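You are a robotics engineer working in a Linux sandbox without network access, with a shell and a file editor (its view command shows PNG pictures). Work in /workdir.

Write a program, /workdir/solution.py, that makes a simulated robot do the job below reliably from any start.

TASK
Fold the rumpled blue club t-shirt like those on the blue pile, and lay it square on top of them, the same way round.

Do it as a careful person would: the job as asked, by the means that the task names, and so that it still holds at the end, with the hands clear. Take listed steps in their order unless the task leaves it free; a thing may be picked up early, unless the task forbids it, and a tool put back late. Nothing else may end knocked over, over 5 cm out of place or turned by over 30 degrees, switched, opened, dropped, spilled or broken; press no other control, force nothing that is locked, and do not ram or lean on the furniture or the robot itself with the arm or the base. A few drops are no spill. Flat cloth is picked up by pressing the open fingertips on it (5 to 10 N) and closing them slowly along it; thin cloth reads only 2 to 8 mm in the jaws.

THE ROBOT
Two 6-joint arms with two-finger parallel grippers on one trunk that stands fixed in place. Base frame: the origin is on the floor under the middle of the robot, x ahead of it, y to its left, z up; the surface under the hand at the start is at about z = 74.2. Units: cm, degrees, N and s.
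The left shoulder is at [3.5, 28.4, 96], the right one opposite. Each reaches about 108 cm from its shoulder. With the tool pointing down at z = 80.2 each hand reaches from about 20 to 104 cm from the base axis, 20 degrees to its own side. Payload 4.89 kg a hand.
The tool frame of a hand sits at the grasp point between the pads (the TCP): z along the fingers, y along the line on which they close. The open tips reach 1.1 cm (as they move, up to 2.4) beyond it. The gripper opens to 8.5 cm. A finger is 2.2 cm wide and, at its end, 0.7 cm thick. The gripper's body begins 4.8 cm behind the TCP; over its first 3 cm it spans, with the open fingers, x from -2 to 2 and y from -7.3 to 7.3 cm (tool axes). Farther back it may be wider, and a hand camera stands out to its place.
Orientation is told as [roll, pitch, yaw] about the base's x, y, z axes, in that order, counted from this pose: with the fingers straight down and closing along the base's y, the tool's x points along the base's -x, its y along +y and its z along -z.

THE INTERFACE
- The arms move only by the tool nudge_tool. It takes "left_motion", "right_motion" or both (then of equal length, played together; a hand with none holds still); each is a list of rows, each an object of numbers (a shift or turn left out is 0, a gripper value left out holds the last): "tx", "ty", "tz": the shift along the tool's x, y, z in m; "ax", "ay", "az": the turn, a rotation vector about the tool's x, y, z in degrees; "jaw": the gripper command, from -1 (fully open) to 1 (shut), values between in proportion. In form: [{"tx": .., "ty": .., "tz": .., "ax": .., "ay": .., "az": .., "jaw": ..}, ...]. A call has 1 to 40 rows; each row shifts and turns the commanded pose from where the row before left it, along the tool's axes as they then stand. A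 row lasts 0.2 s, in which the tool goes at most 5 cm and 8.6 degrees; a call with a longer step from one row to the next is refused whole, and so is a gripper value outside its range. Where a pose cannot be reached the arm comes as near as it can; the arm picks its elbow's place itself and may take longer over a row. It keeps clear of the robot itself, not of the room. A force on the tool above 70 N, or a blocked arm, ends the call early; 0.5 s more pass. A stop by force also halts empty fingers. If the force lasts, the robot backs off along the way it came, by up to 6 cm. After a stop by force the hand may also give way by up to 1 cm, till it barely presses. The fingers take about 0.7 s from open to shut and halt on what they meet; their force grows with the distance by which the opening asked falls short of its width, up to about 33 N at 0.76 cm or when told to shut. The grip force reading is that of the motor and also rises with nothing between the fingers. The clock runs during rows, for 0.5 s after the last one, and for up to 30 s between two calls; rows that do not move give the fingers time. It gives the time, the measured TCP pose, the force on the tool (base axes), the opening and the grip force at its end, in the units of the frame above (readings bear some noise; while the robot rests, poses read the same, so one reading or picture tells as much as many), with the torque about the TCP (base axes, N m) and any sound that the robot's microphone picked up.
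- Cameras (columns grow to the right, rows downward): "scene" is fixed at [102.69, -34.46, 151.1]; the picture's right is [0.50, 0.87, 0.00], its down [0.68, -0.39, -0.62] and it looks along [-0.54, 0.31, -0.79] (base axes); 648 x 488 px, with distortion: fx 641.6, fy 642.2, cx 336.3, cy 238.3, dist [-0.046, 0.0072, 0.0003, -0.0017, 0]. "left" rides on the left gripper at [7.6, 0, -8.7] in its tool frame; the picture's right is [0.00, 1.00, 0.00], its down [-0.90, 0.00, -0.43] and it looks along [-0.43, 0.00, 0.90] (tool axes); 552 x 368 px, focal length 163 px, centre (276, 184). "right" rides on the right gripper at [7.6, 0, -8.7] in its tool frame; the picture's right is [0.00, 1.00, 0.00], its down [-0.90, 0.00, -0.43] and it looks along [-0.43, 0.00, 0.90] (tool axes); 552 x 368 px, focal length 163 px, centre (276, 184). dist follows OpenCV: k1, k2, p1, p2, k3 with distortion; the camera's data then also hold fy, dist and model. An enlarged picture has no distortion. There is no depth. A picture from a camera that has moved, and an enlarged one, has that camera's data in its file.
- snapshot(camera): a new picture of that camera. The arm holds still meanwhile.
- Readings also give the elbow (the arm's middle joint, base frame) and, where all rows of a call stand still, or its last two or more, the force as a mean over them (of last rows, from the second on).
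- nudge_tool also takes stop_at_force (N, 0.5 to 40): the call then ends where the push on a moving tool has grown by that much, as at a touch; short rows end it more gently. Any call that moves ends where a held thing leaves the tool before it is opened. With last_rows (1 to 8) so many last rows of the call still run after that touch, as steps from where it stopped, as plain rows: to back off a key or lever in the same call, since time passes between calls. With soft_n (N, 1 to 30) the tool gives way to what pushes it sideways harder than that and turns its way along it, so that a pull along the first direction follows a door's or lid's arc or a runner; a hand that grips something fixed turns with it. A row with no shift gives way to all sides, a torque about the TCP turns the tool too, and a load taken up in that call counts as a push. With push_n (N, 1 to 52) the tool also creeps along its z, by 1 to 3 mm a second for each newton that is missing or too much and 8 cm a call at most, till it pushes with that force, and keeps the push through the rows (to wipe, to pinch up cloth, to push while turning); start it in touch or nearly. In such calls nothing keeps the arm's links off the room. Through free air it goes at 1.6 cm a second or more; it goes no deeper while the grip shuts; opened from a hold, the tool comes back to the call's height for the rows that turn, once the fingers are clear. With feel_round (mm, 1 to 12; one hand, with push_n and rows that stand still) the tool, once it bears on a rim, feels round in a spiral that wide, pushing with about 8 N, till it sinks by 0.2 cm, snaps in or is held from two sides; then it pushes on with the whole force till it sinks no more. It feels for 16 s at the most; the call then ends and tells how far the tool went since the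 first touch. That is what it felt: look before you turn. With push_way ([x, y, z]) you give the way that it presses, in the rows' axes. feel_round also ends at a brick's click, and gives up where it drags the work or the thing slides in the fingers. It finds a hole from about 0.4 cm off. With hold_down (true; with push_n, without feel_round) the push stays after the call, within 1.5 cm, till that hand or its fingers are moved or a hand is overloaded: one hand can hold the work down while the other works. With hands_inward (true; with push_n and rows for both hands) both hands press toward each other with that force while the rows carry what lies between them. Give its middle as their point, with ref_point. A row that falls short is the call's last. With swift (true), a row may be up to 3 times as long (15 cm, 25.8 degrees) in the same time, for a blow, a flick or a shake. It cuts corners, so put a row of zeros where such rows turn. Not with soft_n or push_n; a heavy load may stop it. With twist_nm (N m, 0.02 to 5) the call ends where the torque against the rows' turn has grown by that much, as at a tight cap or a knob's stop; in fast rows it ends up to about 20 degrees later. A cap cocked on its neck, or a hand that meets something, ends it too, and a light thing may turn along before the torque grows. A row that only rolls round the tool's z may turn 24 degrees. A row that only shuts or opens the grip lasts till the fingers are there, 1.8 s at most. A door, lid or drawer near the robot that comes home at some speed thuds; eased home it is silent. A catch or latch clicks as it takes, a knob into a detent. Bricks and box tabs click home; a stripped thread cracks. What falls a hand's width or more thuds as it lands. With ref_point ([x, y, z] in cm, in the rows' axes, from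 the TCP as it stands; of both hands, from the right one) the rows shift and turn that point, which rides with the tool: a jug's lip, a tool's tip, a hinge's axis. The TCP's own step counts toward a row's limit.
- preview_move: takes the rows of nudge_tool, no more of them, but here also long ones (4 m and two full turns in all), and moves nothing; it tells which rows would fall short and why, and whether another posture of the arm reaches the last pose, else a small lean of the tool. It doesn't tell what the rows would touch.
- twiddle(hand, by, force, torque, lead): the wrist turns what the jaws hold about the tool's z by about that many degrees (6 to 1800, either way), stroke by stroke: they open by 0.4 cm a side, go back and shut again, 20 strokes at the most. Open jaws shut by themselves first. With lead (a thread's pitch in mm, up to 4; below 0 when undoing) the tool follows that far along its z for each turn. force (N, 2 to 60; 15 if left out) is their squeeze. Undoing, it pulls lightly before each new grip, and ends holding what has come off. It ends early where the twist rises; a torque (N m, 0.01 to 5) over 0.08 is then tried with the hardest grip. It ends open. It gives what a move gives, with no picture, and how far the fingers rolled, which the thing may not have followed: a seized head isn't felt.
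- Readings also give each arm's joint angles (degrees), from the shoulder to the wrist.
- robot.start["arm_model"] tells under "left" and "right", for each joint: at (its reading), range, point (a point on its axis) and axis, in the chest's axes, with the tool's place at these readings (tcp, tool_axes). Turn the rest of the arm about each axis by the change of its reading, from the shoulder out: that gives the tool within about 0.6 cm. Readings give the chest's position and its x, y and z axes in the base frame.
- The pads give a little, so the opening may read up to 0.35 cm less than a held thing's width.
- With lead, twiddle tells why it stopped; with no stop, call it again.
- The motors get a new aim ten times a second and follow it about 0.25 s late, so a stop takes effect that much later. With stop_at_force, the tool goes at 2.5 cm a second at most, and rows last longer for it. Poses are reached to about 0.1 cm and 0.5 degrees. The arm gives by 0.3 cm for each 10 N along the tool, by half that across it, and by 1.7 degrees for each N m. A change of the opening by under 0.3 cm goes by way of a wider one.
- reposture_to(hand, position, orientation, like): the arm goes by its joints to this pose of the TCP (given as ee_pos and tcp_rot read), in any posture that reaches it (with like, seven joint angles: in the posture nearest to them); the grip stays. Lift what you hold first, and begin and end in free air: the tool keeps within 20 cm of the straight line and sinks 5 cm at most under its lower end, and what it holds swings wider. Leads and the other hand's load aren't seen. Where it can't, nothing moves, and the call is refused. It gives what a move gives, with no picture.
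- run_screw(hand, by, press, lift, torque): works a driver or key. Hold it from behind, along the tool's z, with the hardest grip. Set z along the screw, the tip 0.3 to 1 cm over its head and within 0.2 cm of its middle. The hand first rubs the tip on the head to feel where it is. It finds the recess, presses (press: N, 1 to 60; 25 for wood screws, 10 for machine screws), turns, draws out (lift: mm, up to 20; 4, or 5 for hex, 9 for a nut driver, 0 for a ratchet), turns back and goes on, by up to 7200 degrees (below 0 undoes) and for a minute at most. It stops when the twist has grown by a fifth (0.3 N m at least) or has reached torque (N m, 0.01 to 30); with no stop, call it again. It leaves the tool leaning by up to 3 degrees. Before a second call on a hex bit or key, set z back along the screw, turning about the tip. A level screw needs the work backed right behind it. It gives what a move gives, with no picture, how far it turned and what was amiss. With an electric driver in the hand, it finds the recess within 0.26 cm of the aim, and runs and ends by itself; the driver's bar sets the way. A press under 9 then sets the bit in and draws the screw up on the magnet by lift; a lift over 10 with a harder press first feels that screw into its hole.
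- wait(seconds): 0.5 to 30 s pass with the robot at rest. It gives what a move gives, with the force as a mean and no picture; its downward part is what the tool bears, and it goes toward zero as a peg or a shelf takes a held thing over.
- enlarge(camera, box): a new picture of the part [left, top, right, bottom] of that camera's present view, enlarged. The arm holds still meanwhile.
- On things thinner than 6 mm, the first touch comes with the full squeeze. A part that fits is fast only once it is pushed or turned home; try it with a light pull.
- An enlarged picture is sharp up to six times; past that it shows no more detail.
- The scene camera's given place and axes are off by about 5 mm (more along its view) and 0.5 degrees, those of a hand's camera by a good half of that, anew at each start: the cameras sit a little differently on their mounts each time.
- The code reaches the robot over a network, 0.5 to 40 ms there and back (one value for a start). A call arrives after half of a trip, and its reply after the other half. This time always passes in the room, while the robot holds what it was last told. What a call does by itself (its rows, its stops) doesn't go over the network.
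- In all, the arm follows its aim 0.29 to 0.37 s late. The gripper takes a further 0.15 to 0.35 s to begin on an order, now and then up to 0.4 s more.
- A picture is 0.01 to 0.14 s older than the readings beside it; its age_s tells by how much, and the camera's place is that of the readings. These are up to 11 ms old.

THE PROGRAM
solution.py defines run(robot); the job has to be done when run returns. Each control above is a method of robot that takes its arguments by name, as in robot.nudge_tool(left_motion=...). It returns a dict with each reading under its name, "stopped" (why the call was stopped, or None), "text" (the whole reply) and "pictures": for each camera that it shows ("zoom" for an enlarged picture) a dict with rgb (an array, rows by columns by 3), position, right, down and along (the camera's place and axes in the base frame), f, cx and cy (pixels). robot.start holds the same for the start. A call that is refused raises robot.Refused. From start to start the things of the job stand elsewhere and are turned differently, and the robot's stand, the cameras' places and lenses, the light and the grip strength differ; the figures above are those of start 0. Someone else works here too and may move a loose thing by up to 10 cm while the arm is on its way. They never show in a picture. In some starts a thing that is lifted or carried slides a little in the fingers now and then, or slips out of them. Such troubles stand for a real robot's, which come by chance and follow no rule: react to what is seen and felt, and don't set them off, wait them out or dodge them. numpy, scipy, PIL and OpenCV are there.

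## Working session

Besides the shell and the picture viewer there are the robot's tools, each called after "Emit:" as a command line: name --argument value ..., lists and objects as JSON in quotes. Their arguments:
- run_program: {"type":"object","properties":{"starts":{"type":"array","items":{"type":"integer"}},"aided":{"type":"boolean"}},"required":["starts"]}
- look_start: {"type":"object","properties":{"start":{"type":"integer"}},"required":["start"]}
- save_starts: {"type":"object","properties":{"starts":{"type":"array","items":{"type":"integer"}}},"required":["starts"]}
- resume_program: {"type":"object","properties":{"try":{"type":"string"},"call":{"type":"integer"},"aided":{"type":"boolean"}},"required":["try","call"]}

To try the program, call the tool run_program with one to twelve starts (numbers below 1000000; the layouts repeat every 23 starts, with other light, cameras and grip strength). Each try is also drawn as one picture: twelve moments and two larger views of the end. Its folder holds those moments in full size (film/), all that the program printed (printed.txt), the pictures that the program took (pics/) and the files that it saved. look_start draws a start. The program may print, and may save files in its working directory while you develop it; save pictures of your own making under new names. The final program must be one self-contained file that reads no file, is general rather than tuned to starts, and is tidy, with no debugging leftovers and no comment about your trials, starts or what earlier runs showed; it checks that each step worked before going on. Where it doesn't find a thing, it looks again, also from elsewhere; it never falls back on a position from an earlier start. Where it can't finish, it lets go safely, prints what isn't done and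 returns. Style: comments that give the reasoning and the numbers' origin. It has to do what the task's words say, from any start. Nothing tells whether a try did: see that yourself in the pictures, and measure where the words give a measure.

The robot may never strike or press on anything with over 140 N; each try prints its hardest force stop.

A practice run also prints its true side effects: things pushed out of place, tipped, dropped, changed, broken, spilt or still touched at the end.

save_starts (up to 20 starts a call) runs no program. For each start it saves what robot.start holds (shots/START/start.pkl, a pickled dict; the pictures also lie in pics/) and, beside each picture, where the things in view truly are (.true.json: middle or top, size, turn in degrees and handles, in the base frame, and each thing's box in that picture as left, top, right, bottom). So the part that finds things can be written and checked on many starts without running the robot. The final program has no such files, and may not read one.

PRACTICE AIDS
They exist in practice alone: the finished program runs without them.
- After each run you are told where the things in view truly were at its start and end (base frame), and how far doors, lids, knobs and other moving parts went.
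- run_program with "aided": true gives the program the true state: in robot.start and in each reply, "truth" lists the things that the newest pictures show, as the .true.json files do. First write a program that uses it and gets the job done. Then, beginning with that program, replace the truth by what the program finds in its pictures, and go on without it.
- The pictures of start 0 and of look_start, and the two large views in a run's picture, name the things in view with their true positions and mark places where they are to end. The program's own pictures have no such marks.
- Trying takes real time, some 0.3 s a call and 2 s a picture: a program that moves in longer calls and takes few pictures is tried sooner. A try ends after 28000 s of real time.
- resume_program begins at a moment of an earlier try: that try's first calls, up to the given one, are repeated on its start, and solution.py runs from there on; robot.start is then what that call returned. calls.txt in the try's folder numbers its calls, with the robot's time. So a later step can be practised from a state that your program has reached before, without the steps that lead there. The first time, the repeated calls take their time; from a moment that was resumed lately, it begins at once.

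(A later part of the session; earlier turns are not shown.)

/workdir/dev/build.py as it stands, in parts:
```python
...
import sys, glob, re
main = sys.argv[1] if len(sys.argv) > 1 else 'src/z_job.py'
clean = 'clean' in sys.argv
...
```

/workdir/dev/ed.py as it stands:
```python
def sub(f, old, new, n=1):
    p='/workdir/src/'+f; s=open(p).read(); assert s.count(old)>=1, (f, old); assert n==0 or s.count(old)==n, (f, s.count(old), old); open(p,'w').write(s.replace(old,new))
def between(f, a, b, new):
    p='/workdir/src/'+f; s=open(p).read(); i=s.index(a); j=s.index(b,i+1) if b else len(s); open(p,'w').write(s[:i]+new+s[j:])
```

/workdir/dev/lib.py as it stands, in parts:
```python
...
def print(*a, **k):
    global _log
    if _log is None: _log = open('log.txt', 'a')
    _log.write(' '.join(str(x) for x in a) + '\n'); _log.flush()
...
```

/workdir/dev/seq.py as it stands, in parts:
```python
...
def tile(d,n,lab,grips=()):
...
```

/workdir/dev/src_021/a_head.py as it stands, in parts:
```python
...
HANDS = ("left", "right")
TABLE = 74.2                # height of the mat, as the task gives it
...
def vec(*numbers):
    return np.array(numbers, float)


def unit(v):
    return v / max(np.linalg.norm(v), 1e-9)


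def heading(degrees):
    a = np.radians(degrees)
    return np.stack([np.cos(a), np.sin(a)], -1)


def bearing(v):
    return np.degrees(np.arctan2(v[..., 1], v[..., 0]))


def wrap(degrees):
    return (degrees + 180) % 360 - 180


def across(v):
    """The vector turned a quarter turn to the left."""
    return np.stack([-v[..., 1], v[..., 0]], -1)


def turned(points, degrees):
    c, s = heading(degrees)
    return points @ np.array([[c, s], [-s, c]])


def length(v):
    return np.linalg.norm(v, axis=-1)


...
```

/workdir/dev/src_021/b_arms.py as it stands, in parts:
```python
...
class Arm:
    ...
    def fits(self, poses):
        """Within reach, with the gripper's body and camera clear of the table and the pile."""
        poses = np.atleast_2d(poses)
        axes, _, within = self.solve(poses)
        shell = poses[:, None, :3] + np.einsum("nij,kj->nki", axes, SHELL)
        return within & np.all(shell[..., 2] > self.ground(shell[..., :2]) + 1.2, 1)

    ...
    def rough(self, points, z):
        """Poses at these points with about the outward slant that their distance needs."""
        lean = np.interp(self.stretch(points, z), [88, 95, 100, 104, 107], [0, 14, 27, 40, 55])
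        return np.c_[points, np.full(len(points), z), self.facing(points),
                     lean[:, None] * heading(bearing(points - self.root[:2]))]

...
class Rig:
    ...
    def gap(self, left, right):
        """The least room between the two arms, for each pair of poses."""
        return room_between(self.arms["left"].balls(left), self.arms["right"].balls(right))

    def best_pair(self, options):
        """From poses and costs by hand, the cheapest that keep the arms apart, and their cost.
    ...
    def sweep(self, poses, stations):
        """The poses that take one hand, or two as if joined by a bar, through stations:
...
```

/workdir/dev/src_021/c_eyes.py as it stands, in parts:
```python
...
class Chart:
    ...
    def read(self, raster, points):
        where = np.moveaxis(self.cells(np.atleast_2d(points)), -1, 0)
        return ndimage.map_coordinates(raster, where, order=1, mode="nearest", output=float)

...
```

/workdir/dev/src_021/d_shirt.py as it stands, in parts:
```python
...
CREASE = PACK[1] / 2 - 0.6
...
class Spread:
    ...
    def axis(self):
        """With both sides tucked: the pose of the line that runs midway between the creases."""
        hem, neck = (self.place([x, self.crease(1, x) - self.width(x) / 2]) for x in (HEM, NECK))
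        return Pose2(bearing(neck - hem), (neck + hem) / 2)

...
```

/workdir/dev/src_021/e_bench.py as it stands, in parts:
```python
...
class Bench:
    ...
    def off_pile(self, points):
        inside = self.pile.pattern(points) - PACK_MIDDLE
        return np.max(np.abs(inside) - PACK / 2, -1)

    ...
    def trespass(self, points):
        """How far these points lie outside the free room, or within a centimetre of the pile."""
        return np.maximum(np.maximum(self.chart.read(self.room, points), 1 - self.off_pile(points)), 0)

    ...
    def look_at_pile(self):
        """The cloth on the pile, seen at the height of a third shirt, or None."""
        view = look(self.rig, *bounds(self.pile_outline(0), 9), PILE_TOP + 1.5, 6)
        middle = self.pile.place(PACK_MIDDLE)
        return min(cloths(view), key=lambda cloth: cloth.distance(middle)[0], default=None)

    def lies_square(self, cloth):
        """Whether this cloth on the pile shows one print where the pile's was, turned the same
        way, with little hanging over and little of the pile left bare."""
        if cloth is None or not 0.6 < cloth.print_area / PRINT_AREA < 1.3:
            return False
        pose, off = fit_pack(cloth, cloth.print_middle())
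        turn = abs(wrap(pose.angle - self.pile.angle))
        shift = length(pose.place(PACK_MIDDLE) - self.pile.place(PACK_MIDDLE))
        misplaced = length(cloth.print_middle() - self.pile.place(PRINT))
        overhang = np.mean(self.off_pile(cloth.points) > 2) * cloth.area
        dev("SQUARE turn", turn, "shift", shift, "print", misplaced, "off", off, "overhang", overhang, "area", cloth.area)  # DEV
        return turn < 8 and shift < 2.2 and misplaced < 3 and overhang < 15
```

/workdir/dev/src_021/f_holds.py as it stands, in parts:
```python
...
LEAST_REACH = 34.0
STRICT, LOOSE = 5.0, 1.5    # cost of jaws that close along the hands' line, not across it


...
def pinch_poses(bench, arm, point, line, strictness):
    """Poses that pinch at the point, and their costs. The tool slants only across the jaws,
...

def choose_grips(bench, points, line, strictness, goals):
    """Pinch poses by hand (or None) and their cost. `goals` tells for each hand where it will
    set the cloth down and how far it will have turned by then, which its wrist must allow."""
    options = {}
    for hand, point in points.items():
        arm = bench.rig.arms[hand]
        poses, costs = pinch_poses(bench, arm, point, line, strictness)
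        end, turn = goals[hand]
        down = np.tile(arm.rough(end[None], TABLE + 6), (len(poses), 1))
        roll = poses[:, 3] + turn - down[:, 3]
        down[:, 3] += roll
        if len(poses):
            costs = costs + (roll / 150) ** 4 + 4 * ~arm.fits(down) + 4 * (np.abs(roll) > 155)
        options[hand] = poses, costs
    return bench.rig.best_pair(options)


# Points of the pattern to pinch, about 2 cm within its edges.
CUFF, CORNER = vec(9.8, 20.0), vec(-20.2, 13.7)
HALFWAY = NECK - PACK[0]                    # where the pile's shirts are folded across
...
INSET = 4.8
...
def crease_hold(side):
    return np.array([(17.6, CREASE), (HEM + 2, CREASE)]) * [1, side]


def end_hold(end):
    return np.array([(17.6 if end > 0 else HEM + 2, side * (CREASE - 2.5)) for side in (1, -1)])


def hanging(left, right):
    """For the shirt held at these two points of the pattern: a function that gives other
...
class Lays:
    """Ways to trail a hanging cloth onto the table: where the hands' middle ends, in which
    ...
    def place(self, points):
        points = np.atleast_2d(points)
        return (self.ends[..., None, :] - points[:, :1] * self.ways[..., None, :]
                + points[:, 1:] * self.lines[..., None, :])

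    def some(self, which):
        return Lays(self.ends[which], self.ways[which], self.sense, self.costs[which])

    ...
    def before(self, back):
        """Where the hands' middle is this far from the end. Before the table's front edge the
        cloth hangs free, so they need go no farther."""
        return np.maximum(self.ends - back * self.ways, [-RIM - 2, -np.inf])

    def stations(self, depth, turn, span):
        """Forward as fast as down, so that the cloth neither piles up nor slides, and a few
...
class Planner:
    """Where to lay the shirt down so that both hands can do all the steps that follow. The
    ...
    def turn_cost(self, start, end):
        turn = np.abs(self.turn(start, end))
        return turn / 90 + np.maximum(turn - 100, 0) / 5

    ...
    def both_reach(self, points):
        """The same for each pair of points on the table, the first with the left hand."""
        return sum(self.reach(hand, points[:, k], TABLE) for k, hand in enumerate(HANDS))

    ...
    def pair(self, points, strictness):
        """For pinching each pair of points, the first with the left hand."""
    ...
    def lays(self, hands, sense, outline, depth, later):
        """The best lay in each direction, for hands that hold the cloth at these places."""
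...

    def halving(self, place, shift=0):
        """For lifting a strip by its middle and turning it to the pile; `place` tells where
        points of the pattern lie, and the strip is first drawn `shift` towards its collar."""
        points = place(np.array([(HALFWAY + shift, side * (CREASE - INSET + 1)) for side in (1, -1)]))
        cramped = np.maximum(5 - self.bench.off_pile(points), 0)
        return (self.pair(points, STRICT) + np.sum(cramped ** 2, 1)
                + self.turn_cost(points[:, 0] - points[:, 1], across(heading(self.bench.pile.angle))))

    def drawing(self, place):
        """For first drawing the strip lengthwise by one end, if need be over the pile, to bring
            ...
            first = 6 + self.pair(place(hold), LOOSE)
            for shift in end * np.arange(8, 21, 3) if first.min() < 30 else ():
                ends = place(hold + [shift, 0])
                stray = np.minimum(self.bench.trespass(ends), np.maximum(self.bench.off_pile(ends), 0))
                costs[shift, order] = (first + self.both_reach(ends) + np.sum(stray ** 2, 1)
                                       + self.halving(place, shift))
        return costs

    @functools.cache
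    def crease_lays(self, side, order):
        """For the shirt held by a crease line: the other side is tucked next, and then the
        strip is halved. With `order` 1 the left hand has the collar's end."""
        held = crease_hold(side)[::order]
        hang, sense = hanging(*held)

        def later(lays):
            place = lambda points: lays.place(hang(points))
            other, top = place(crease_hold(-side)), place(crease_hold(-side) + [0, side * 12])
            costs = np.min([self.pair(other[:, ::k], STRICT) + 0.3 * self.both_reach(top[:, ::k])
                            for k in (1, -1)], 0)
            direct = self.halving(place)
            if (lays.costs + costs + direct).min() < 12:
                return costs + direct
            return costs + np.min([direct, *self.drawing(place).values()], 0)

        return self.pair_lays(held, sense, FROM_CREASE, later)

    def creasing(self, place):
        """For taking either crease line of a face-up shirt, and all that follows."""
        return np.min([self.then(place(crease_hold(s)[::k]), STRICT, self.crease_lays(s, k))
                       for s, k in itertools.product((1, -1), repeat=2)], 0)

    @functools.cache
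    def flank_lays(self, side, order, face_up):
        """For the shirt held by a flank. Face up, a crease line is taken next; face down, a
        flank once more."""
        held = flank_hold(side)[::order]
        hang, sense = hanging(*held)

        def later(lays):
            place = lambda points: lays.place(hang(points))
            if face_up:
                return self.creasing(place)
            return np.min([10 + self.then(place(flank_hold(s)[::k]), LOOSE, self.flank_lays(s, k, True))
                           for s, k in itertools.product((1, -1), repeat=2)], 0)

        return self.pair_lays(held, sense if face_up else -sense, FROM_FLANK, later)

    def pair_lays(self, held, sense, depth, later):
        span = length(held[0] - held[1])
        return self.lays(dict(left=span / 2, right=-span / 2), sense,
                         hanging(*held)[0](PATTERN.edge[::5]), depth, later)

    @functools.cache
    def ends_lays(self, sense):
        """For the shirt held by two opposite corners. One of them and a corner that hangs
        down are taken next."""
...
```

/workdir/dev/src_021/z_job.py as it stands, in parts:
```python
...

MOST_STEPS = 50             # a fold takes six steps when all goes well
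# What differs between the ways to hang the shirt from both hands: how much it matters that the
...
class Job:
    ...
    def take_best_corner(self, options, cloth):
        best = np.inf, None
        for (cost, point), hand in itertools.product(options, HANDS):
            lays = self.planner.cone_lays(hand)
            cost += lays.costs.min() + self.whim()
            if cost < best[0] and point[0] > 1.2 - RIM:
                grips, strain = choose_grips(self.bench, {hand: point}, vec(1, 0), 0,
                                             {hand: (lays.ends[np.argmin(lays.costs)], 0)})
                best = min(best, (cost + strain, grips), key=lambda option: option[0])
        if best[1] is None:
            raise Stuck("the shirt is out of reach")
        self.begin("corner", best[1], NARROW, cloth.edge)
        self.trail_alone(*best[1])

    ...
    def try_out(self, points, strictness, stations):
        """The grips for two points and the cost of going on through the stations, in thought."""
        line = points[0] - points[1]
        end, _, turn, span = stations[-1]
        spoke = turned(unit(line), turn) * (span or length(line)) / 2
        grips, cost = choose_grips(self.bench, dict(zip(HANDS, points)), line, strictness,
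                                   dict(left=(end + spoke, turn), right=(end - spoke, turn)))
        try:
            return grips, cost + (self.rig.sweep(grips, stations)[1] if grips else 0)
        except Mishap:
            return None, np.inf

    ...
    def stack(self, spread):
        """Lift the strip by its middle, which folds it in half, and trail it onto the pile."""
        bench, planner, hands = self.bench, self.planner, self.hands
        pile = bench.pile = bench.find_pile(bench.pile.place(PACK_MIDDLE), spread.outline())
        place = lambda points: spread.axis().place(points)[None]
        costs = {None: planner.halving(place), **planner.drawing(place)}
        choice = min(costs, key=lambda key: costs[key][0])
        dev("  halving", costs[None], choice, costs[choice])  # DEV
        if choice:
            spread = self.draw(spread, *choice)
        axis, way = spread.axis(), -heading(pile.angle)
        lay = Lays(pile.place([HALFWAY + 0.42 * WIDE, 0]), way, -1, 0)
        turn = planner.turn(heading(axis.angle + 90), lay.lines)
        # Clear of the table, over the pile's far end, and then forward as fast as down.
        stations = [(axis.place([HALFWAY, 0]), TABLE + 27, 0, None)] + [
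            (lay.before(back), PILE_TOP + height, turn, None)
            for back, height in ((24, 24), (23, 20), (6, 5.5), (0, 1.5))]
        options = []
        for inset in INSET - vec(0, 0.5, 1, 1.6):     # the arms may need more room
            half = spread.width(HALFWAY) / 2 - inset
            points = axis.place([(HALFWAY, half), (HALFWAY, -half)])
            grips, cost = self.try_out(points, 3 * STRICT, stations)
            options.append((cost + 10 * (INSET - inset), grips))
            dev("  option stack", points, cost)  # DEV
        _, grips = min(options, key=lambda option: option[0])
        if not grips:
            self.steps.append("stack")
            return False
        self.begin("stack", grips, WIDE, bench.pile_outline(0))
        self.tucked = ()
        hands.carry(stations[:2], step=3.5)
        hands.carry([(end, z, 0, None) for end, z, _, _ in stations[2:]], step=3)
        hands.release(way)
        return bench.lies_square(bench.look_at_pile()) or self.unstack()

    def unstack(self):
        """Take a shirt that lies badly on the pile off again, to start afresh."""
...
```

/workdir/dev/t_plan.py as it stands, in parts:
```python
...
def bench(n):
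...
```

```bash
cd /workdir; python3 - <<'E'
import sys; sys.path.insert(0,'dev')
from ed import *
sub('f_holds.py','''STRICT, LOOSE = 5.0, 1.5    # cost of jaws that close along the hands' line, not across it
''','''# The cost of jaws that close along the hands' line, not across it. It matters most when the strip
# is halved: jaws 30 degrees askew shear its halves 2 cm against each other.
LOOSE, STRICT, STRICTEST = 1.5, 5.0, 25.0
''')
between('f_holds.py','def choose_grips','# Points of the pattern','''def choose_grips(bench, points, strictness, end, turn, span=None):
    """Pinch poses by hand (or None) for these points by hand, and their cost. The wrists must
    allow the cloth to be set down with the hands' middle at `end`, after this turn."""
    line = points["left"] - points["right"] if len(points) == 2 else vec(0, 0)
    spoke = turned(unit(line), turn) * (span or length(line)) / 2
    options = {}
    for hand, point in points.items():
        arm = bench.rig.arms[hand]
        poses, costs = pinch_poses(bench, arm, point, line, strictness)
        down = np.tile(arm.rough((end + arm.side * spoke)[None], TABLE + 6), (len(poses), 1))
        roll = poses[:, 3] + turn - down[:, 3]
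        down[:, 3] += roll
        if len(poses):
            costs = costs + (roll / 150) ** 4 + 4 * ~arm.fits(down) + 4 * (np.abs(roll) > 155)
        options[hand] = poses, costs
    return bench.rig.best_pair(options)


''')
between('f_holds.py','    def halving(self','    @functools.cache\n    def crease_lays','''    @functools.cache
    def close_pinch(self, x, y, angle):
        """For the grips that halve a strip, with the hands' middle and line given. The hands are
        so close together then that no estimate will do."""
        pile, spoke = self.bench.pile, (CREASE - INSET) * heading(angle)
        turn = self.turn(spoke, across(heading(pile.angle)))
        points = dict(left=vec(x, y) + spoke, right=vec(x, y) - spoke)
        return choose_grips(self.bench, points, STRICTEST, pile.place([HALFWAY, 0]), turn)[1]

    def halving(self, place, so_far, shift=0):
        """The costs so far, with those for lifting the strip by its middle and turning it to the
        pile. `place` tells where points of the pattern lie, and the strip is first drawn `shift`
        towards its collar. Only the promising places are worked out."""
        points = place(np.array([(HALFWAY + shift, side * (CREASE - INSET + 1)) for side in (1, -1)]))
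        lines = points[:, 0] - points[:, 1]
        costs = (so_far + np.sum(np.maximum(5 - self.bench.off_pile(points), 0) ** 2, 1)
                 + self.turn_cost(lines, across(heading(self.bench.pile.angle))))
        least = costs + self.both_reach(points)
        totals = least + 40
        for k in np.argsort(least):
            if least[k] > min(totals.min() + 4, 45):
                break
            grips = self.close_pinch(*2 * np.round(points[k].mean(0) / 2), 5 * round(bearing(lines[k]) / 5))
            totals[k] = min(totals[k], costs[k] + grips - 2)      # the best grips cost 3.4
        return totals

    def finishing(self, place, so_far):
        """The same by (shift, order of the hands) for first drawing the strip lengthwise by one
        end, if need be over the pile, and by None for halving it where it lies."""
        costs = {None: self.halving(place, so_far)}
        for end, order in itertools.product((1, -1), repeat=2):
            hold = end_hold(end)[::order]
            first = so_far + 6 + self.pair(place(hold), LOOSE)
            for shift in end * np.arange(8, 21, 3) if first.min() < costs[None].min() else ():
                ends = place(hold + [shift, 0])
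                stray = np.minimum(self.bench.trespass(ends), np.maximum(self.bench.off_pile(ends), 0))
                costs[shift, order] = self.halving(
                    place, first + self.both_reach(ends) + np.sum(stray ** 2, 1), shift)
        return costs

''')
sub('f_holds.py','''            direct = self.halving(place)
            if (lays.costs + costs + direct).min() < 12:
                return costs + direct
            return costs + np.min([direct, *self.drawing(place).values()], 0)
''','''            # The strip comes to lie about 1.5 cm farther on, since the release brushes it.
            strip = lambda points: place(points) + 1.5 * lays.ways[:, None]
            return np.min(list(self.finishing(strip, lays.costs + costs).values()), 0) - lays.costs
''')
sub('z_job.py','''                grips, strain = choose_grips(self.bench, {hand: point}, vec(1, 0), 0,
                                             {hand: (lays.ends[np.argmin(lays.costs)], 0)})
''','''                grips, strain = choose_grips(self.bench, {hand: point}, 0, lays.ends[np.argmin(lays.costs)], 0)
''')
sub('z_job.py','''        line = points[0] - points[1]
        end, _, turn, span = stations[-1]
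        spoke = turned(unit(line), turn) * (span or length(line)) / 2
        grips, cost = choose_grips(self.bench, dict(zip(HANDS, points)), line, strictness,
                                   dict(left=(end + spoke, turn), right=(end - spoke, turn)))
''','''        end, _, turn, span = stations[-1]
        grips, cost = choose_grips(self.bench, dict(zip(HANDS, points)), strictness, end, turn, span)
''')
sub('z_job.py','''        place = lambda points: spread.axis().place(points)[None]
        costs = {None: planner.halving(place), **planner.drawing(place)}
''','''        costs = planner.finishing(lambda points: spread.axis().place(points)[None], 0)
''')
sub('z_job.py','3 * STRICT, stations','STRICTEST, stations')
E
python3 dev/build.py; cat > dev/t_half.py <<'E'
# exact halving grips for the planner's crease lays
import sys; sys.path.insert(0,'/workdir/dev')
from t_plan import *
def exact(P,pts):
    line=pts[0]-pts[1]; b=P.bench; lay=S.Lays(b.pile.place([S.HALFWAY+2,0]),-S.heading(0),-1,0); turn=P.turn(line,lay.lines)
    g,c=S.choose_grips(b,dict(zip(S.HANDS,pts)),25,lay.ends,turn)
    if not g: return 'none'
    return f'{c:.1f} ask '+','.join(f'{(p[3]-S.bearing(line)+90)%180-90:.0f}' for p in g.values())
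for n in map(int,sys.argv[1:]):
    P=S.Planner(bench(n)); t=time.time(); print('layout',n)
    for s,k in itertools.product((1,-1),repeat=2):
        L=P.crease_lays(s,k); hang,_=S.hanging(*S.crease_hold(s)[::k]); t1=time.time()
        for i in np.argsort(L.costs)[:3]:
            if L.costs[i]>30: break
            l=L.some(i); place=lambda p:l.place(hang(p))+1.5*l.ways
            f=P.finishing(lambda p:place(p)[None],0); ch=min(f,key=lambda k:f[k][0]); sh=ch[0] if ch else 0
            pts=place(np.array([(S.HALFWAY+sh,3.9),(S.HALFWAY+sh,-3.9)]))
            print(f'  {s:2d},{k:2d} {l.costs:.1f}',l.ends,round(S.bearing(l.ways)),'collar',round(S.wrap(S.bearing(pts[0]-pts[1])-90)),'draw',sh,exact(P,pts))
        t+=time.time()-t1
    print('  cpu',round(time.time()-t,1),P.close_pinch.cache_info().misses)
E
python3 dev/t_half.py 0 7 5 9 1 2 4 6
```

```text
1994 lines
layout 0
   1, 1 5.6 [  3.  -25.5] 180 collar 90 draw 0 7.2 ask 0,0
   1, 1 6.3 [  1.5 -24. ] 170 collar 80 draw 0 6.4 ask 0,0
   1, 1 9.1 [  3.  -25.5] -170 collar 100 draw 0 8.0 ask -15,0
   1,-1 8.9 [ 33.  -22.5] 20 collar -70 draw -20 3.4 ask 0,0
   1,-1 10.1 [ 30.  -25.5] 10 collar -80 draw -20 3.6 ask 0,0
   1,-1 10.8 [ 31.5 -21. ] 30 collar -60 draw -17 3.4 ask 0,0
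  -1, 1 6.8 [ 24.  -28.5] -10 collar 80 draw 0 8.2 ask -15,0
  -1, 1 7.3 [ 21.  -25.5] 0 collar 90 draw 0 8.0 ask -15,0
  -1, 1 7.8 [ 33.  -25.5] -20 collar 70 draw 0 6.2 ask 0,-15
  -1,-1 3.4 [ 18.  -28.5] -100 collar -10 draw 0 3.4 ask 0,0
  -1,-1 3.4 [ 18.  -31.5] -110 collar -20 draw 0 5.3 ask 0,0
  -1,-1 5.3 [ 21.  -25.5] -90 collar 0 draw 0 3.4 ask 0,0
  cpu 19.4 994
layout 7
   1, 1 5.6 [ 12. -27.] 180 collar 90 draw 0 6.6 ask 0,0
   1, 1 5.7 [ 12.  -28.5] 170 collar 80 draw 0 6.6 ask 0,0
   1, 1 5.7 [ 10.5 -30. ] -170 collar 100 draw 0 6.6 ask 0,-0
   1,-1 4.3 [ 33.  -19.5] 20 collar -70 draw 0 5.1 ask 15,-0
   1,-1 4.4 [ 36. -21.] 10 collar -80 draw 0 8.0 ask 0,-15
   1,-1 6.2 [ 31.5 -19.5] 30 collar -60 draw 0 3.4 ask 0,0
  -1, 1 5.6 [ 39.  -28.5] 0 collar 90 draw 0 6.6 ask 0,0
  -1, 1 5.7 [ 36.  -25.5] 10 collar 100 draw 0 6.6 ask 0,0
  -1, 1 6.0 [ 42.  -25.5] -10 collar 80 draw 0 5.1 ask 0,-15
  -1,-1 2.8 [ 12.  -31.5] -150 collar -60 draw 0 3.6 ask 0,-0
  -1,-1 3.4 [ 13.5 -33. ] -140 collar -50 draw 0 3.4 ask 0,0
  -1,-1 3.5 [ 21.  -31.5] -90 collar 0 draw 0 3.4 ask 0,0
  cpu 18.1 1741
layout 5
   1, 1 8.1 [16.5 -1.5] 120 collar 30 draw 0 3.6 ask 0,0
   1, 1 10.4 [15. -3.] 130 collar 40 draw 0 3.6 ask 0,0
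   1, 1 11.2 [ 10.5 -15. ] 140 collar 50 draw 0 5.2 ask 0,-15
   1,-1 7.1 [ 25.5 -19.5] 20 collar -70 draw 0 5.9 ask 15,0
   1,-1 8.2 [ 25.5 -18. ] 30 collar -60 draw 0 4.2 ask 0,0
   1,-1 8.8 [ 22.5 -22.5] 10 collar -80 draw 0 9.7 ask 30,0
  -1, 1 6.3 [ 21.  -25.5] -90 collar 0 draw 0 3.6 ask 0,-0
  -1, 1 6.8 [ 27.  -34.5] -50 collar 40 draw 0 19.4 ask 0,60
  -1, 1 6.9 [ 27. -33.] -40 collar 50 draw 0 7.9 ask 0,-15
  -1,-1 13.1 [  0. -21.] 180 collar -90 draw 0 8.5 ask 30,-0
  -1,-1 15.7 [  1.5 -21. ] 170 collar -100 draw -8 3.6 ask 0,0
  -1,-1 17.9 [  1.5 -25.5] -170 collar -80 draw 0 8.8 ask 30,0
  cpu 14.6 2521
layout 9
   1, 1 13.8 [13.5 -3. ] 130 collar 40 draw 0 8.3 ask 0,-30
   1, 1 13.8 [13.5 -1.5] 120 collar 30 draw 0 3.6 ask 0,0
   1, 1 15.6 [15.  -1.5] 110 collar 20 draw 0 3.6 ask 0,-0
   1,-1 10.1 [ 22.5 -22.5] 10 collar -80 draw -8 3.6 ask 0,0
   1,-1 10.2 [ 22.5 -24. ] 0 collar -90 draw -11 3.6 ask 0,-0
   1,-1 12.5 [ 24.  -28.5] -10 collar -100 draw -20 3.6 ask 0,0
  -1, 1 12.3 [ 25.5 -28.5] -20 collar 70 draw 0 19.7 ask -30,45
  -1, 1 12.7 [ 19.5 -24. ] -90 collar 0 draw 0 5.2 ask 0,-15
  -1, 1 14.0 [ 24.  -28.5] -30 collar 60 draw 0 7.9 ask 0,-15
  -1,-1 21.6 [18.  0.] 130 collar -140 draw 0 5.3 ask 15,0
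  -1,-1 21.8 [  0. -21.] 180 collar -90 draw 0 8.7 ask 30,0
  -1,-1 23.6 [16.5 -1.5] 140 collar -130 draw 0 5.3 ask 15,0
  cpu 24.1 3402
layout 1
   1, 1 2.4 [15. -3.] 120 collar 30 draw 0 3.6 ask 0,0
   1, 1 2.9 [15. -3.] 130 collar 40 draw 0 3.6 ask 0,-0
   1, 1 4.6 [16.5 -1.5] 110 collar 20 draw 0 3.6 ask 0,0
   1,-1 3.8 [ 28.5 -19.5] 30 collar -60 draw 0 3.8 ask 0,0
   1,-1 4.0 [ 28.5 -18. ] 40 collar -50 draw 0 3.6 ask 0,0
   1,-1 4.6 [ 25.5 -19.5] 20 collar -70 draw 0 4.8 ask 0,-0
  -1, 1 3.5 [ 21.  -25.5] -90 collar 0 draw 0 3.6 ask 0,-0
  -1, 1 4.3 [ 27. -33.] -40 collar 50 draw 0 5.6 ask 0,-15
  -1, 1 5.0 [ 22.5 -30. ] -80 collar 10 draw 0 3.6 ask 0,-0
  -1,-1 5.4 [  1.5 -25.5] -170 collar -80 draw 0 5.9 ask 15,0
  -1,-1 6.3 [  4.5 -28.5] -160 collar -70 draw 0 5.9 ask 15,0
  -1,-1 6.4 [  7.5 -30. ] -150 collar -60 draw 0 4.8 ask 0,-0
  cpu 15.6 4328
layout 2
   1, 1 27.7 [  6.  -25.5] -170 collar 100 draw 17 7.8 ask -15,-0
   1, 1 28.6 [  0. -24.] 180 collar 90 draw 17 6.1 ask 0,0
   1,-1 29.7 [ 21.  -22.5] 10 collar -80 draw -20 23.5 ask 75,0
  -1, 1 17.0 [ 21.  -25.5] 0 collar 90 draw 20 6.1 ask 0,0
  -1, 1 19.7 [ 22.5 -24. ] 10 collar 100 draw 20 7.8 ask -15,0
  -1, 1 24.8 [ 22.5 -24. ] -10 collar 80 draw 17 7.9 ask -15,0
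  cpu 6.7 4890
layout 4
  -1, 1 21.6 [ 19.5 -25.5] 0 collar 90 draw 20 7.8 ask -15,0
  -1, 1 27.9 [ 24. -24.] 10 collar 100 draw 20 11.1 ask -30,0
  cpu 4.1 5262
layout 6
   1, 1 21.3 [  6.  -25.5] -170 collar 100 draw 14 8.2 ask -15,0
   1, 1 22.7 [  1.5 -24. ] 180 collar 90 draw 17 6.2 ask 0,0
   1, 1 24.2 [ 13.5 -27. ] -160 collar 110 draw 20 7.9 ask -15,0
   1,-1 27.1 [ 31.5 -18. ] 30 collar -60 draw -20 12.6 ask 45,-0
   1,-1 28.2 [ 33. -18.] 20 collar -70 draw -17 20.8 ask -60,-0
   1,-1 29.5 [ 24.  -22.5] 10 collar -80 draw -20 19.4 ask 60,15
  -1, 1 17.5 [ 21.  -25.5] 0 collar 90 draw 20 6.1 ask 0,0
  -1, 1 20.3 [ 22.5 -24. ] 10 collar 100 draw 20 6.1 ask 0,0
  -1, 1 23.3 [ 21.  -25.5] -10 collar 80 draw 14 6.4 ask 0,0
  -1,-1 23.6 [ 12.  -25.5] -160 collar -70 draw -20 14.3 ask 45,15
  cpu 9.1 5973
```

```bash
cd /workdir; python3 - <<'E'
s=open('dev/t_half.py').read()
s=s.replace("    return f'{c:.1f} ask '","""    st=[(pts.mean(0),S.TABLE+27,0,None)]+[(lay.before(k),S.PILE_TOP+h,turn,None) for k,h in ((24,24),(23,20),(6,5.5),(0,1.5))]
    try:
        path,sw=P.rig.sweep(g,st); span=[S.length(p['left'][:3]-p['right'][:3]) for p in path]; dense=min(P.rig.gap(np.linspace(a['left'],b['left'],5),np.linspace(a['right'],b['right'],5)).min() for a,b in zip([g]+path,path))
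    except S.Mishap: sw=99; dense=0; span=[0]
    return f'sweep {sw:.1f} gap {dense:.1f} span {np.ptp(span):.1f} {c:.1f} ask '""").replace("[:3]:\n            if L.costs[i]>30","[:2]:\n            if L.costs[i]>min(P.crease_lays(*q).costs.min() for q in itertools.product((1,-1),repeat=2))+8")
open('dev/t_half.py','w').write(s)
E
(python3 dev/t_half.py 0 7 10 11 13 16 18 2 4 6 22 > /tmp/a.txt &  python3 dev/t_half.py 1 3 5 8 9 12 14 15 17 19 20 21 > /tmp/b.txt; wait); cat /tmp/a.txt /tmp/b.txt | grep -v cpu | awk '/layout/{printf "\n%s:",$0;next} {split($0,a,"collar"); n=split(a[2],b," "); printf " [%s c%s d%s sw%s g%s %s]", $1$2=="1,1"?"++":substr($0,3,5), b[1], b[3], b[5], b[7], b[12]}' | tr -s ' '
```

```text
layout 0: [++ c90 d0 sw4.3 g1.9 0,0] [++ c80 d0 sw3.2 g1.9 0,0] [ 1,-1 c-70 d-20 sw1.2 g2.1 0,0] [ 1,-1 c-80 d-20 sw1.3 g2.0 0,0] [-1, 1 c80 d0 sw3.0 g3.1 -15,0] [-1, 1 c90 d0 sw2.8 g1.9 -15,0] [-1,-1 c-10 d0 sw1.1 g2.1 0,0] [-1,-1 c-20 d0 sw1.1 g2.7 0,0]
layout 7: [++ c90 d0 sw3.1 g1.8 0,0] [++ c80 d0 sw2.6 g2.3 0,0] [ 1,-1 c-70 d0 sw1.6 g2.1 15,-0] [ 1,-1 c-80 d0 sw1.5 g1.9 0,-15] [-1, 1 c90 d0 sw2.4 g2.0 0,0] [-1, 1 c100 d0 sw3.4 g1.9 0,0] [-1,-1 c-60 d0 sw1.1 g2.2 0,-0] [-1,-1 c-50 d0 sw0.8 g2.1 0,0]
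layout 10: [++ c80 d0 sw0.8 g2.0 0,-15] [++ c90 d0 sw2.8 g2.6 0,0] [ 1,-1 c-70 d0 sw1.5 g2.1 0,-0] [ 1,-1 c-60 d0 sw1.2 g2.1 0,0] [-1, 1 c80 d0 sw0.9 g2.0 0,-15] [-1, 1 c90 d0 sw2.4 g2.2 0,0] [-1,-1 c-10 d0 sw0.8 g2.1 0,-0] [-1,-1 c-20 d0 sw0.7 g2.1 0,-0]
layout 11: [++ c80 d0 sw0.8 g2.0 0,-15] [++ c90 d0 sw2.8 g2.6 0,0] [ 1,-1 c-70 d0 sw1.5 g2.1 0,-0] [ 1,-1 c-60 d0 sw1.2 g2.1 0,0] [-1, 1 c90 d0 sw2.4 g2.2 0,0] [-1, 1 c80 d0 sw0.9 g2.0 0,-15] [-1,-1 c-10 d0 sw0.7 g2.1 0,0] [-1,-1 c-20 d0 sw0.7 g2.1 0,0]
layout 13: [++ c0 d0 sw0.7 g2.1 0,0] [++ c10 d0 sw0.6 g2.1 0,0] [ 1,-1 c-60 d0 sw0.7 g2.1 0,0] [ 1,-1 c-50 d0 sw0.7 g2.0 0,0] [-1, 1 c0 d0 sw0.7 g2.1 0,0] [-1, 1 c80 d0 sw0.9 g2.1 0,0] [-1,-1 c0 d0 sw0.7 g2.1 0,0] [-1,-1 c-10 d0 sw0.7 g2.1 0,-0]
layout 16: [++ c90 d0 sw3.1 g1.8 0,0] [++ c80 d0 sw2.6 g2.3 0,0] [ 1,-1 c-70 d0 sw1.6 g2.1 15,0] [ 1,-1 c-80 d0 sw1.5 g1.9 0,-15] [-1, 1 c90 d0 sw2.4 g2.0 0,0] [-1, 1 c100 d0 sw3.4 g1.9 0,0] [-1,-1 c-60 d0 sw1.1 g2.2 0,0] [-1,-1 c-50 d0 sw0.8 g2.1 0,0]
layout 18: [++ c90 d0 sw3.1 g1.8 0,0] [++ c80 d0 sw2.6 g2.3 0,0] [ 1,-1 c-70 d0 sw1.6 g2.1 15,-0] [ 1,-1 c-80 d0 sw1.5 g1.9 0,-15] [-1, 1 c90 d0 sw2.4 g2.0 0,0] [-1, 1 c100 d0 sw3.4 g1.9 0,0] [-1,-1 c-60 d0 sw1.1 g2.2 0,0] [-1,-1 c-50 d0 sw0.8 g2.1 0,-0]
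layout 2: [-1, 1 c90 d20 sw3.3 g2.1 0,0] [-1, 1 c100 d20 sw4.3 g2.0 -15,0]
layout 4: [-1, 1 c90 d20 sw2.8 g1.9 -15,0] [-1, 1 c100 d20 sw3.4 g2.4 -30,0]
layout 6: [++ c100 d14 sw3.3 g2.0 -15,0] [++ c90 d17 sw3.3 g1.9 0,0] [-1, 1 c90 d20 sw3.3 g1.9 0,0] [-1, 1 c100 d20 sw4.3 g1.9 0,0] [-1,-1 c-70 d-20 sw1.5 g1.9 45,15]
layout 22: [-1, 1 c90 d20 sw2.8 g1.9 -15,0] [-1, 1 c100 d20 sw3.4 g2.4 -30,0]
layout 1: [++ c30 d0 sw0.6 g2.1 0,0] [++ c40 d0 sw0.6 g2.1 0,-0] [ 1,-1 c-60 d0 sw1.3 g2.2 0,0] [ 1,-1 c-50 d0 sw1.2 g2.1 0,0] [-1, 1 c0 d0 sw0.6 g2.1 0,-0] [-1, 1 c50 d0 sw1.1 g2.2 0,-15] [-1,-1 c-80 d0 sw1.2 g2.1 15,0] [-1,-1 c-70 d0 sw1.3 g2.3 15,0]
layout 3: [++ c30 d0 sw0.8 g2.1 0,0] [++ c50 d0 sw1.0 g2.1 0,-15] [ 1,-1 c-50 d0 sw1.2 g2.1 0,-0] [ 1,-1 c-60 d0 sw1.2 g2.0 0,0] [-1, 1 c0 d0 sw0.6 g2.1 0,-0] [-1, 1 c50 d0 sw1.4 g1.9 0,-15] [-1,-1 c-80 d0 sw1.6 g2.7 15,0] [-1,-1 c-90 d0 sw1.7 g2.1 30,0]
layout 5: [++ c30 d0 sw0.7 g2.1 0,0] [++ c40 d0 sw1.3 g2.1 0,0] [ 1,-1 c-70 d0 sw1.2 g2.1 15,0] [ 1,-1 c-60 d0 sw1.2 g2.3 0,0] [-1, 1 c0 d0 sw1.0 g2.1 0,-0] [-1, 1 c40 d0 sw1.6 g2.4 0,60] [-1,-1 c-90 d0 sw1.5 g2.1 30,-0]
layout 8: [++ c30 d0 sw0.7 g2.1 0,-0] [++ c50 d0 sw1.0 g2.1 0,-15] [ 1,-1 c-50 d0 sw1.2 g2.1 0,-0] [ 1,-1 c-60 d0 sw1.2 g2.0 0,0] [-1, 1 c0 d0 sw0.6 g2.1 0,0] [-1, 1 c50 d0 sw1.4 g1.9 0,-15] [-1,-1 c-80 d0 sw1.6 g2.7 15,0] [-1,-1 c-90 d0 sw1.7 g2.1 30,0]
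layout 9: [++ c40 d0 sw1.4 g2.1 0,-30] [++ c30 d0 sw1.1 g2.1 0,0] [ 1,-1 c-80 d-8 sw1.6 g2.1 0,0] [ 1,-1 c-90 d-11 sw1.6 g2.1 0,-0] [-1, 1 c70 d0 sw2.6 g2.1 -30,45] [-1, 1 c0 d0 sw1.1 g2.1 0,-15]
layout 12: [++ c30 d0 sw0.6 g2.1 0,0] [++ c40 d0 sw0.7 g2.1 0,0] [ 1,-1 c-60 d0 sw1.3 g2.2 0,0] [ 1,-1 c-50 d0 sw1.2 g2.1 0,0] [-1, 1 c0 d0 sw0.6 g2.1 0,-0] [-1, 1 c50 d0 sw1.1 g2.2 0,-15] [-1,-1 c-80 d0 sw1.2 g2.1 15,0] [-1,-1 c-70 d0 sw1.3 g2.3 15,0]
layout 14: [++ c50 d0 sw1.2 g2.1 0,-15] [++ c20 d0 sw0.7 g2.1 0,-0] [ 1,-1 c-70 d0 sw1.0 g2.1 0,-0] [ 1,-1 c-80 d0 sw1.4 g2.1 0,0] [-1, 1 c0 d0 sw0.8 g2.1 0,-0] [-1, 1 c-10 d0 sw0.9 g2.1 0,0] [-1,-1 c-90 d0 sw1.1 g2.0 0,0] [-1,-1 c-100 d0 sw1.7 g1.9 0,0]
layout 15: [ 1,-1 c-80 d-8 sw1.6 g2.1 0,0] [ 1,-1 c-90 d-11 sw1.6 g2.1 0,0] [-1, 1 c70 d0 sw2.6 g2.1 -30,45] [-1, 1 c0 d0 sw1.1 g2.1 0,-15]
layout 17: [ 1,-1 c-80 d-8 sw1.6 g2.1 0,0] [ 1,-1 c-90 d-11 sw1.6 g2.1 0,-0] [-1, 1 c70 d0 sw2.6 g2.1 -30,45] [-1, 1 c60 d0 sw1.7 g1.9 0,-15]
layout 19: [++ c50 d0 sw1.0 g2.3 0,0] [++ c40 d0 sw1.0 g2.1 0,0] [ 1,-1 c-80 d0 sw1.3 g2.1 0,0] [ 1,-1 c-90 d0 sw1.1 g1.9 0,0] [-1, 1 c0 d0 sw0.6 g2.1 0,-0] [-1, 1 c-10 d0 sw0.9 g2.1 0,-0] [-1,-1 c-90 d0 sw1.3 g2.1 0,0] [-1,-1 c-100 d0 sw1.5 g2.1 0,0]
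layout 20: [++ c30 d0 sw0.7 g2.1 0,-0] [++ c50 d0 sw1.0 g2.1 0,-15] [ 1,-1 c-50 d0 sw1.2 g2.1 0,0] [ 1,-1 c-60 d0 sw1.2 g2.0 0,0] [-1, 1 c0 d0 sw0.6 g2.1 0,-0] [-1, 1 c50 d0 sw1.4 g1.9 0,-15] [-1,-1 c-80 d0 sw1.6 g2.7 15,0] [-1,-1 c-90 d0 sw1.7 g2.1 30,0]
layout 21: [++ c30 d0 sw0.7 g2.1 0,-0] [++ c40 d0 sw1.3 g2.1 0,-0] [ 1,-1 c-70 d0 sw1.2 g2.1 15,0] [ 1,-1 c-60 d0 sw1.2 g2.3 0,0] [-1, 1 c0 d0 sw1.0 g2.1 0,0] [-1, 1 c40 d0 sw1.6 g2.4 0,60] [-1,-1 c-90 d0 sw1.5 g2.1 30,0]
```

```bash
cd /workdir; python3 - <<'E'
import sys; sys.path.insert(0,'dev')
from ed import *
sub('f_holds.py','''            grips = self.close_pinch(*2 * np.round(points[k].mean(0) / 2), 5 * round(bearing(lines[k]) / 5))
            totals[k] = min(totals[k], costs[k] + grips - 2)      # the best grips cost 3.4
''','''            # The strip may lie a little to either side. A coarse grid lets results be reused.
            middles = 2 * np.round((points[k].mean(0) + np.outer([-1, 1], unit(lines[k]))) / 2)
            angle = 5 * round(bearing(lines[k]) / 5)
            grips = np.mean([min(self.close_pinch(*middle, angle), 40) for middle in middles])
            totals[k] = costs[k] + grips - 2        # even the best of these grips cost 3.4
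''')
sub('e_bench.py','''    def lies_square(self, cloth):
        """Whether this cloth on the pile shows one print where the pile's was, turned the same
        way, with little hanging over and little of the pile left bare."""
''','''    def lies_square(self, cloth, fussy):
        """Whether this cloth on the pile shows one print where the pile's was, turned the same
        way, with little hanging over and little of the pile left bare."""
''')
sub('e_bench.py','''        return turn < 8 and shift < 2.2 and misplaced < 3 and overhang < 15
''','''        # Degrees, cm, cm and square cm; 3 square cm are a shoulder that begins to droop.
        limits = (6, 1.5, 2.2, 3) if fussy else (8, 2.2, 3, 15)
        return bool(np.all(vec(turn, shift, misplaced, overhang) < limits))
''')
sub('z_job.py','''        return bench.lies_square(bench.look_at_pile()) or self.unstack()
''','''        fussy = len(self.steps) < MOST_STEPS / 3        # while there is ample time to do better
        return bench.lies_square(bench.look_at_pile(), fussy) or self.unstack()
''')
sub('z_job.py','MOST_STEPS = 50 ','MOST_STEPS = 66 ')
E
python3 dev/build.py; (python3 dev/fake.py 0 1 2 3 4 5 6 7 8 9 10 11 > /tmp/a.txt & python3 dev/fake.py 12 13 14 15 16 17 18 19 20 21 22 > /tmp/b.txt; wait); cat /tmp/a.txt /tmp/b.txt | cut -c1-170; grep -h "STEP stack" runs/fake_start{0,1,2,3,4,5,6,7,8,9,10,11,12,13,14,15,16,17,18,19,20,21,22}/log.txt | python3 -c "
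import sys,re,numpy as np
for l in sys.stdin:
    g=np.array([eval(x) for x in re.findall(r'\[.*?\]',l)]); b=np.degrees(np.arctan2(*(g[0,:2]-g[1,:2])[::-1])); print(round(b-90),((g[:,3]-b+90)%180-90).round(),np.linalg.norm(g[0,:2]-g[1,:2]).round(1),end=' | ')"
```

```text
2000 lines
0 159s cpu26 gap2 corner ends flank crease tuck stack ['STACK [-1.   2.8] [-0.8 -3. ] True']
1 156s cpu26 gap2 corner ends flank crease tuck stack ['STACK [-0.8  3.2] [-0.8 -2.8] True']
2 185s cpu13 gap2 corner ends flank crease tuck draw stack ['DRAW', 'STACK [-0.2  4.4] [-0.6 -3.4] True']
3 157s cpu23 gap2 corner ends flank crease tuck stack ['STACK [-0.8  3.2] [-0.8 -2.4] True']
4 185s cpu10 gap2 corner ends flank crease tuck draw stack ['DRAW', 'STACK [-0.2  5. ] [-1.2 -4.2] True']
5 394s cpu35 gap1 corner ends flank flank crease flank crease flank crease corner ends flank crease tuck stack ['STACK [-0.8  2.2] [-0.8 -3.4] True']
6 185s cpu14 gap2 corner ends flank crease tuck draw stack ['DRAW', 'STACK [-0.2  3.4] [-0.6 -3.8] True']
7 162s cpu20 gap2 corner ends flank crease tuck stack ['STACK [-0.8  2.8] [-0.8 -3. ] True']
8 158s cpu18 gap2 corner ends flank crease tuck stack ['STACK [-0.8  3.2] [-0.8 -2.4] True']
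9 179s cpu28 gap2 corner ends flank crease tuck draw stack ['DRAW', 'STACK [-0.8  2. ] [-0.6 -3.4] True']
10 154s cpu34 gap2 corner ends flank crease tuck stack ['STACK [-0.8  3. ] [-0.6 -3. ] True']
11 154s cpu37 gap2 corner ends flank crease tuck stack ['STACK [-0.8  3. ] [-0.6 -3. ] True']
12 154s cpu26 gap2 corner ends flank crease tuck stack ['STACK [-0.8  3.6] [-0.8 -2.8] True']
13 155s cpu42 gap3 corner ends flank crease tuck stack ['STACK [-0.8  3.6] [-0.8 -3.4] True']
14 163s cpu21 gap2 corner ends flank crease tuck stack ['STACK [-0.8  2.8] [-0.8 -3. ] True']
15 207s cpu24 gap2 corner ends flank flank crease tuck draw stack ['DRAW', 'STACK [-0.8  3.6] [-0.6 -2.8] True']
16 191s cpu21 gap2 corner ends flank flank crease tuck stack ['STACK [-0.8  3. ] [-0.8 -2.8] True']
17 179s cpu23 gap2 corner ends flank crease tuck draw stack ['DRAW', 'STACK [-0.8  2. ] [-0.6 -3.4] True']
18 162s cpu20 gap2 corner ends flank crease tuck stack ['STACK [-0.8  3. ] [-0.8 -3. ] True']
19 164s cpu24 gap2 corner ends flank crease tuck stack ['STACK [-0.8  3. ] [-0.8 -3.2] True']
20 158s cpu31 gap2 corner ends flank crease tuck stack ['STACK [-0.8  3.2] [-0.8 -2.4] True']
21 163s cpu42 gap2 corner ends flank crease tuck stack ['STACK [-0.6  2.4] [-0.8 -3.2] True']
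22 237s cpu15 gap2 corner ends flank crease flank crease tuck draw stack ['DRAW', 'STACK [-0.2  4.6] [-1.2 -3.6] True']
-269 [-17.  -2.] 6.0 | 39 [1. 1.] 6.0 | -84 [-56.   4.] 7.7 | 1 [-1. -1.] 5.5 | -86 [-39.  51.] 9.2 | -72 [16.  1.] 5.6 | -75 [49.  4.] 7.2 | -269 [-0. -0.] 5.8 | 1 [-1. -1.] 5.6 | -91 [0. 0.] 5.3 | 81 [ -2. -17.] 5.9 | 81 [ -1. -16.] 6.1 | 41 [-1. -1.] 6.3 | 80 [-0. -0.] 7.2 | -80 [-0. -0.] 5.9 | 29 [-1. -1.] 6.3 | -269 [-1. -1.] 5.8 | -91 [0. 0.] 5.4 | -261 [1. 1.] 5.9 | -90 [-0. -0.] 6.0 | 0 [0. 0.] 5.5 | -73 [17.  2.] 5.7 | -88 [-53.  52.] 8.2 | 
```

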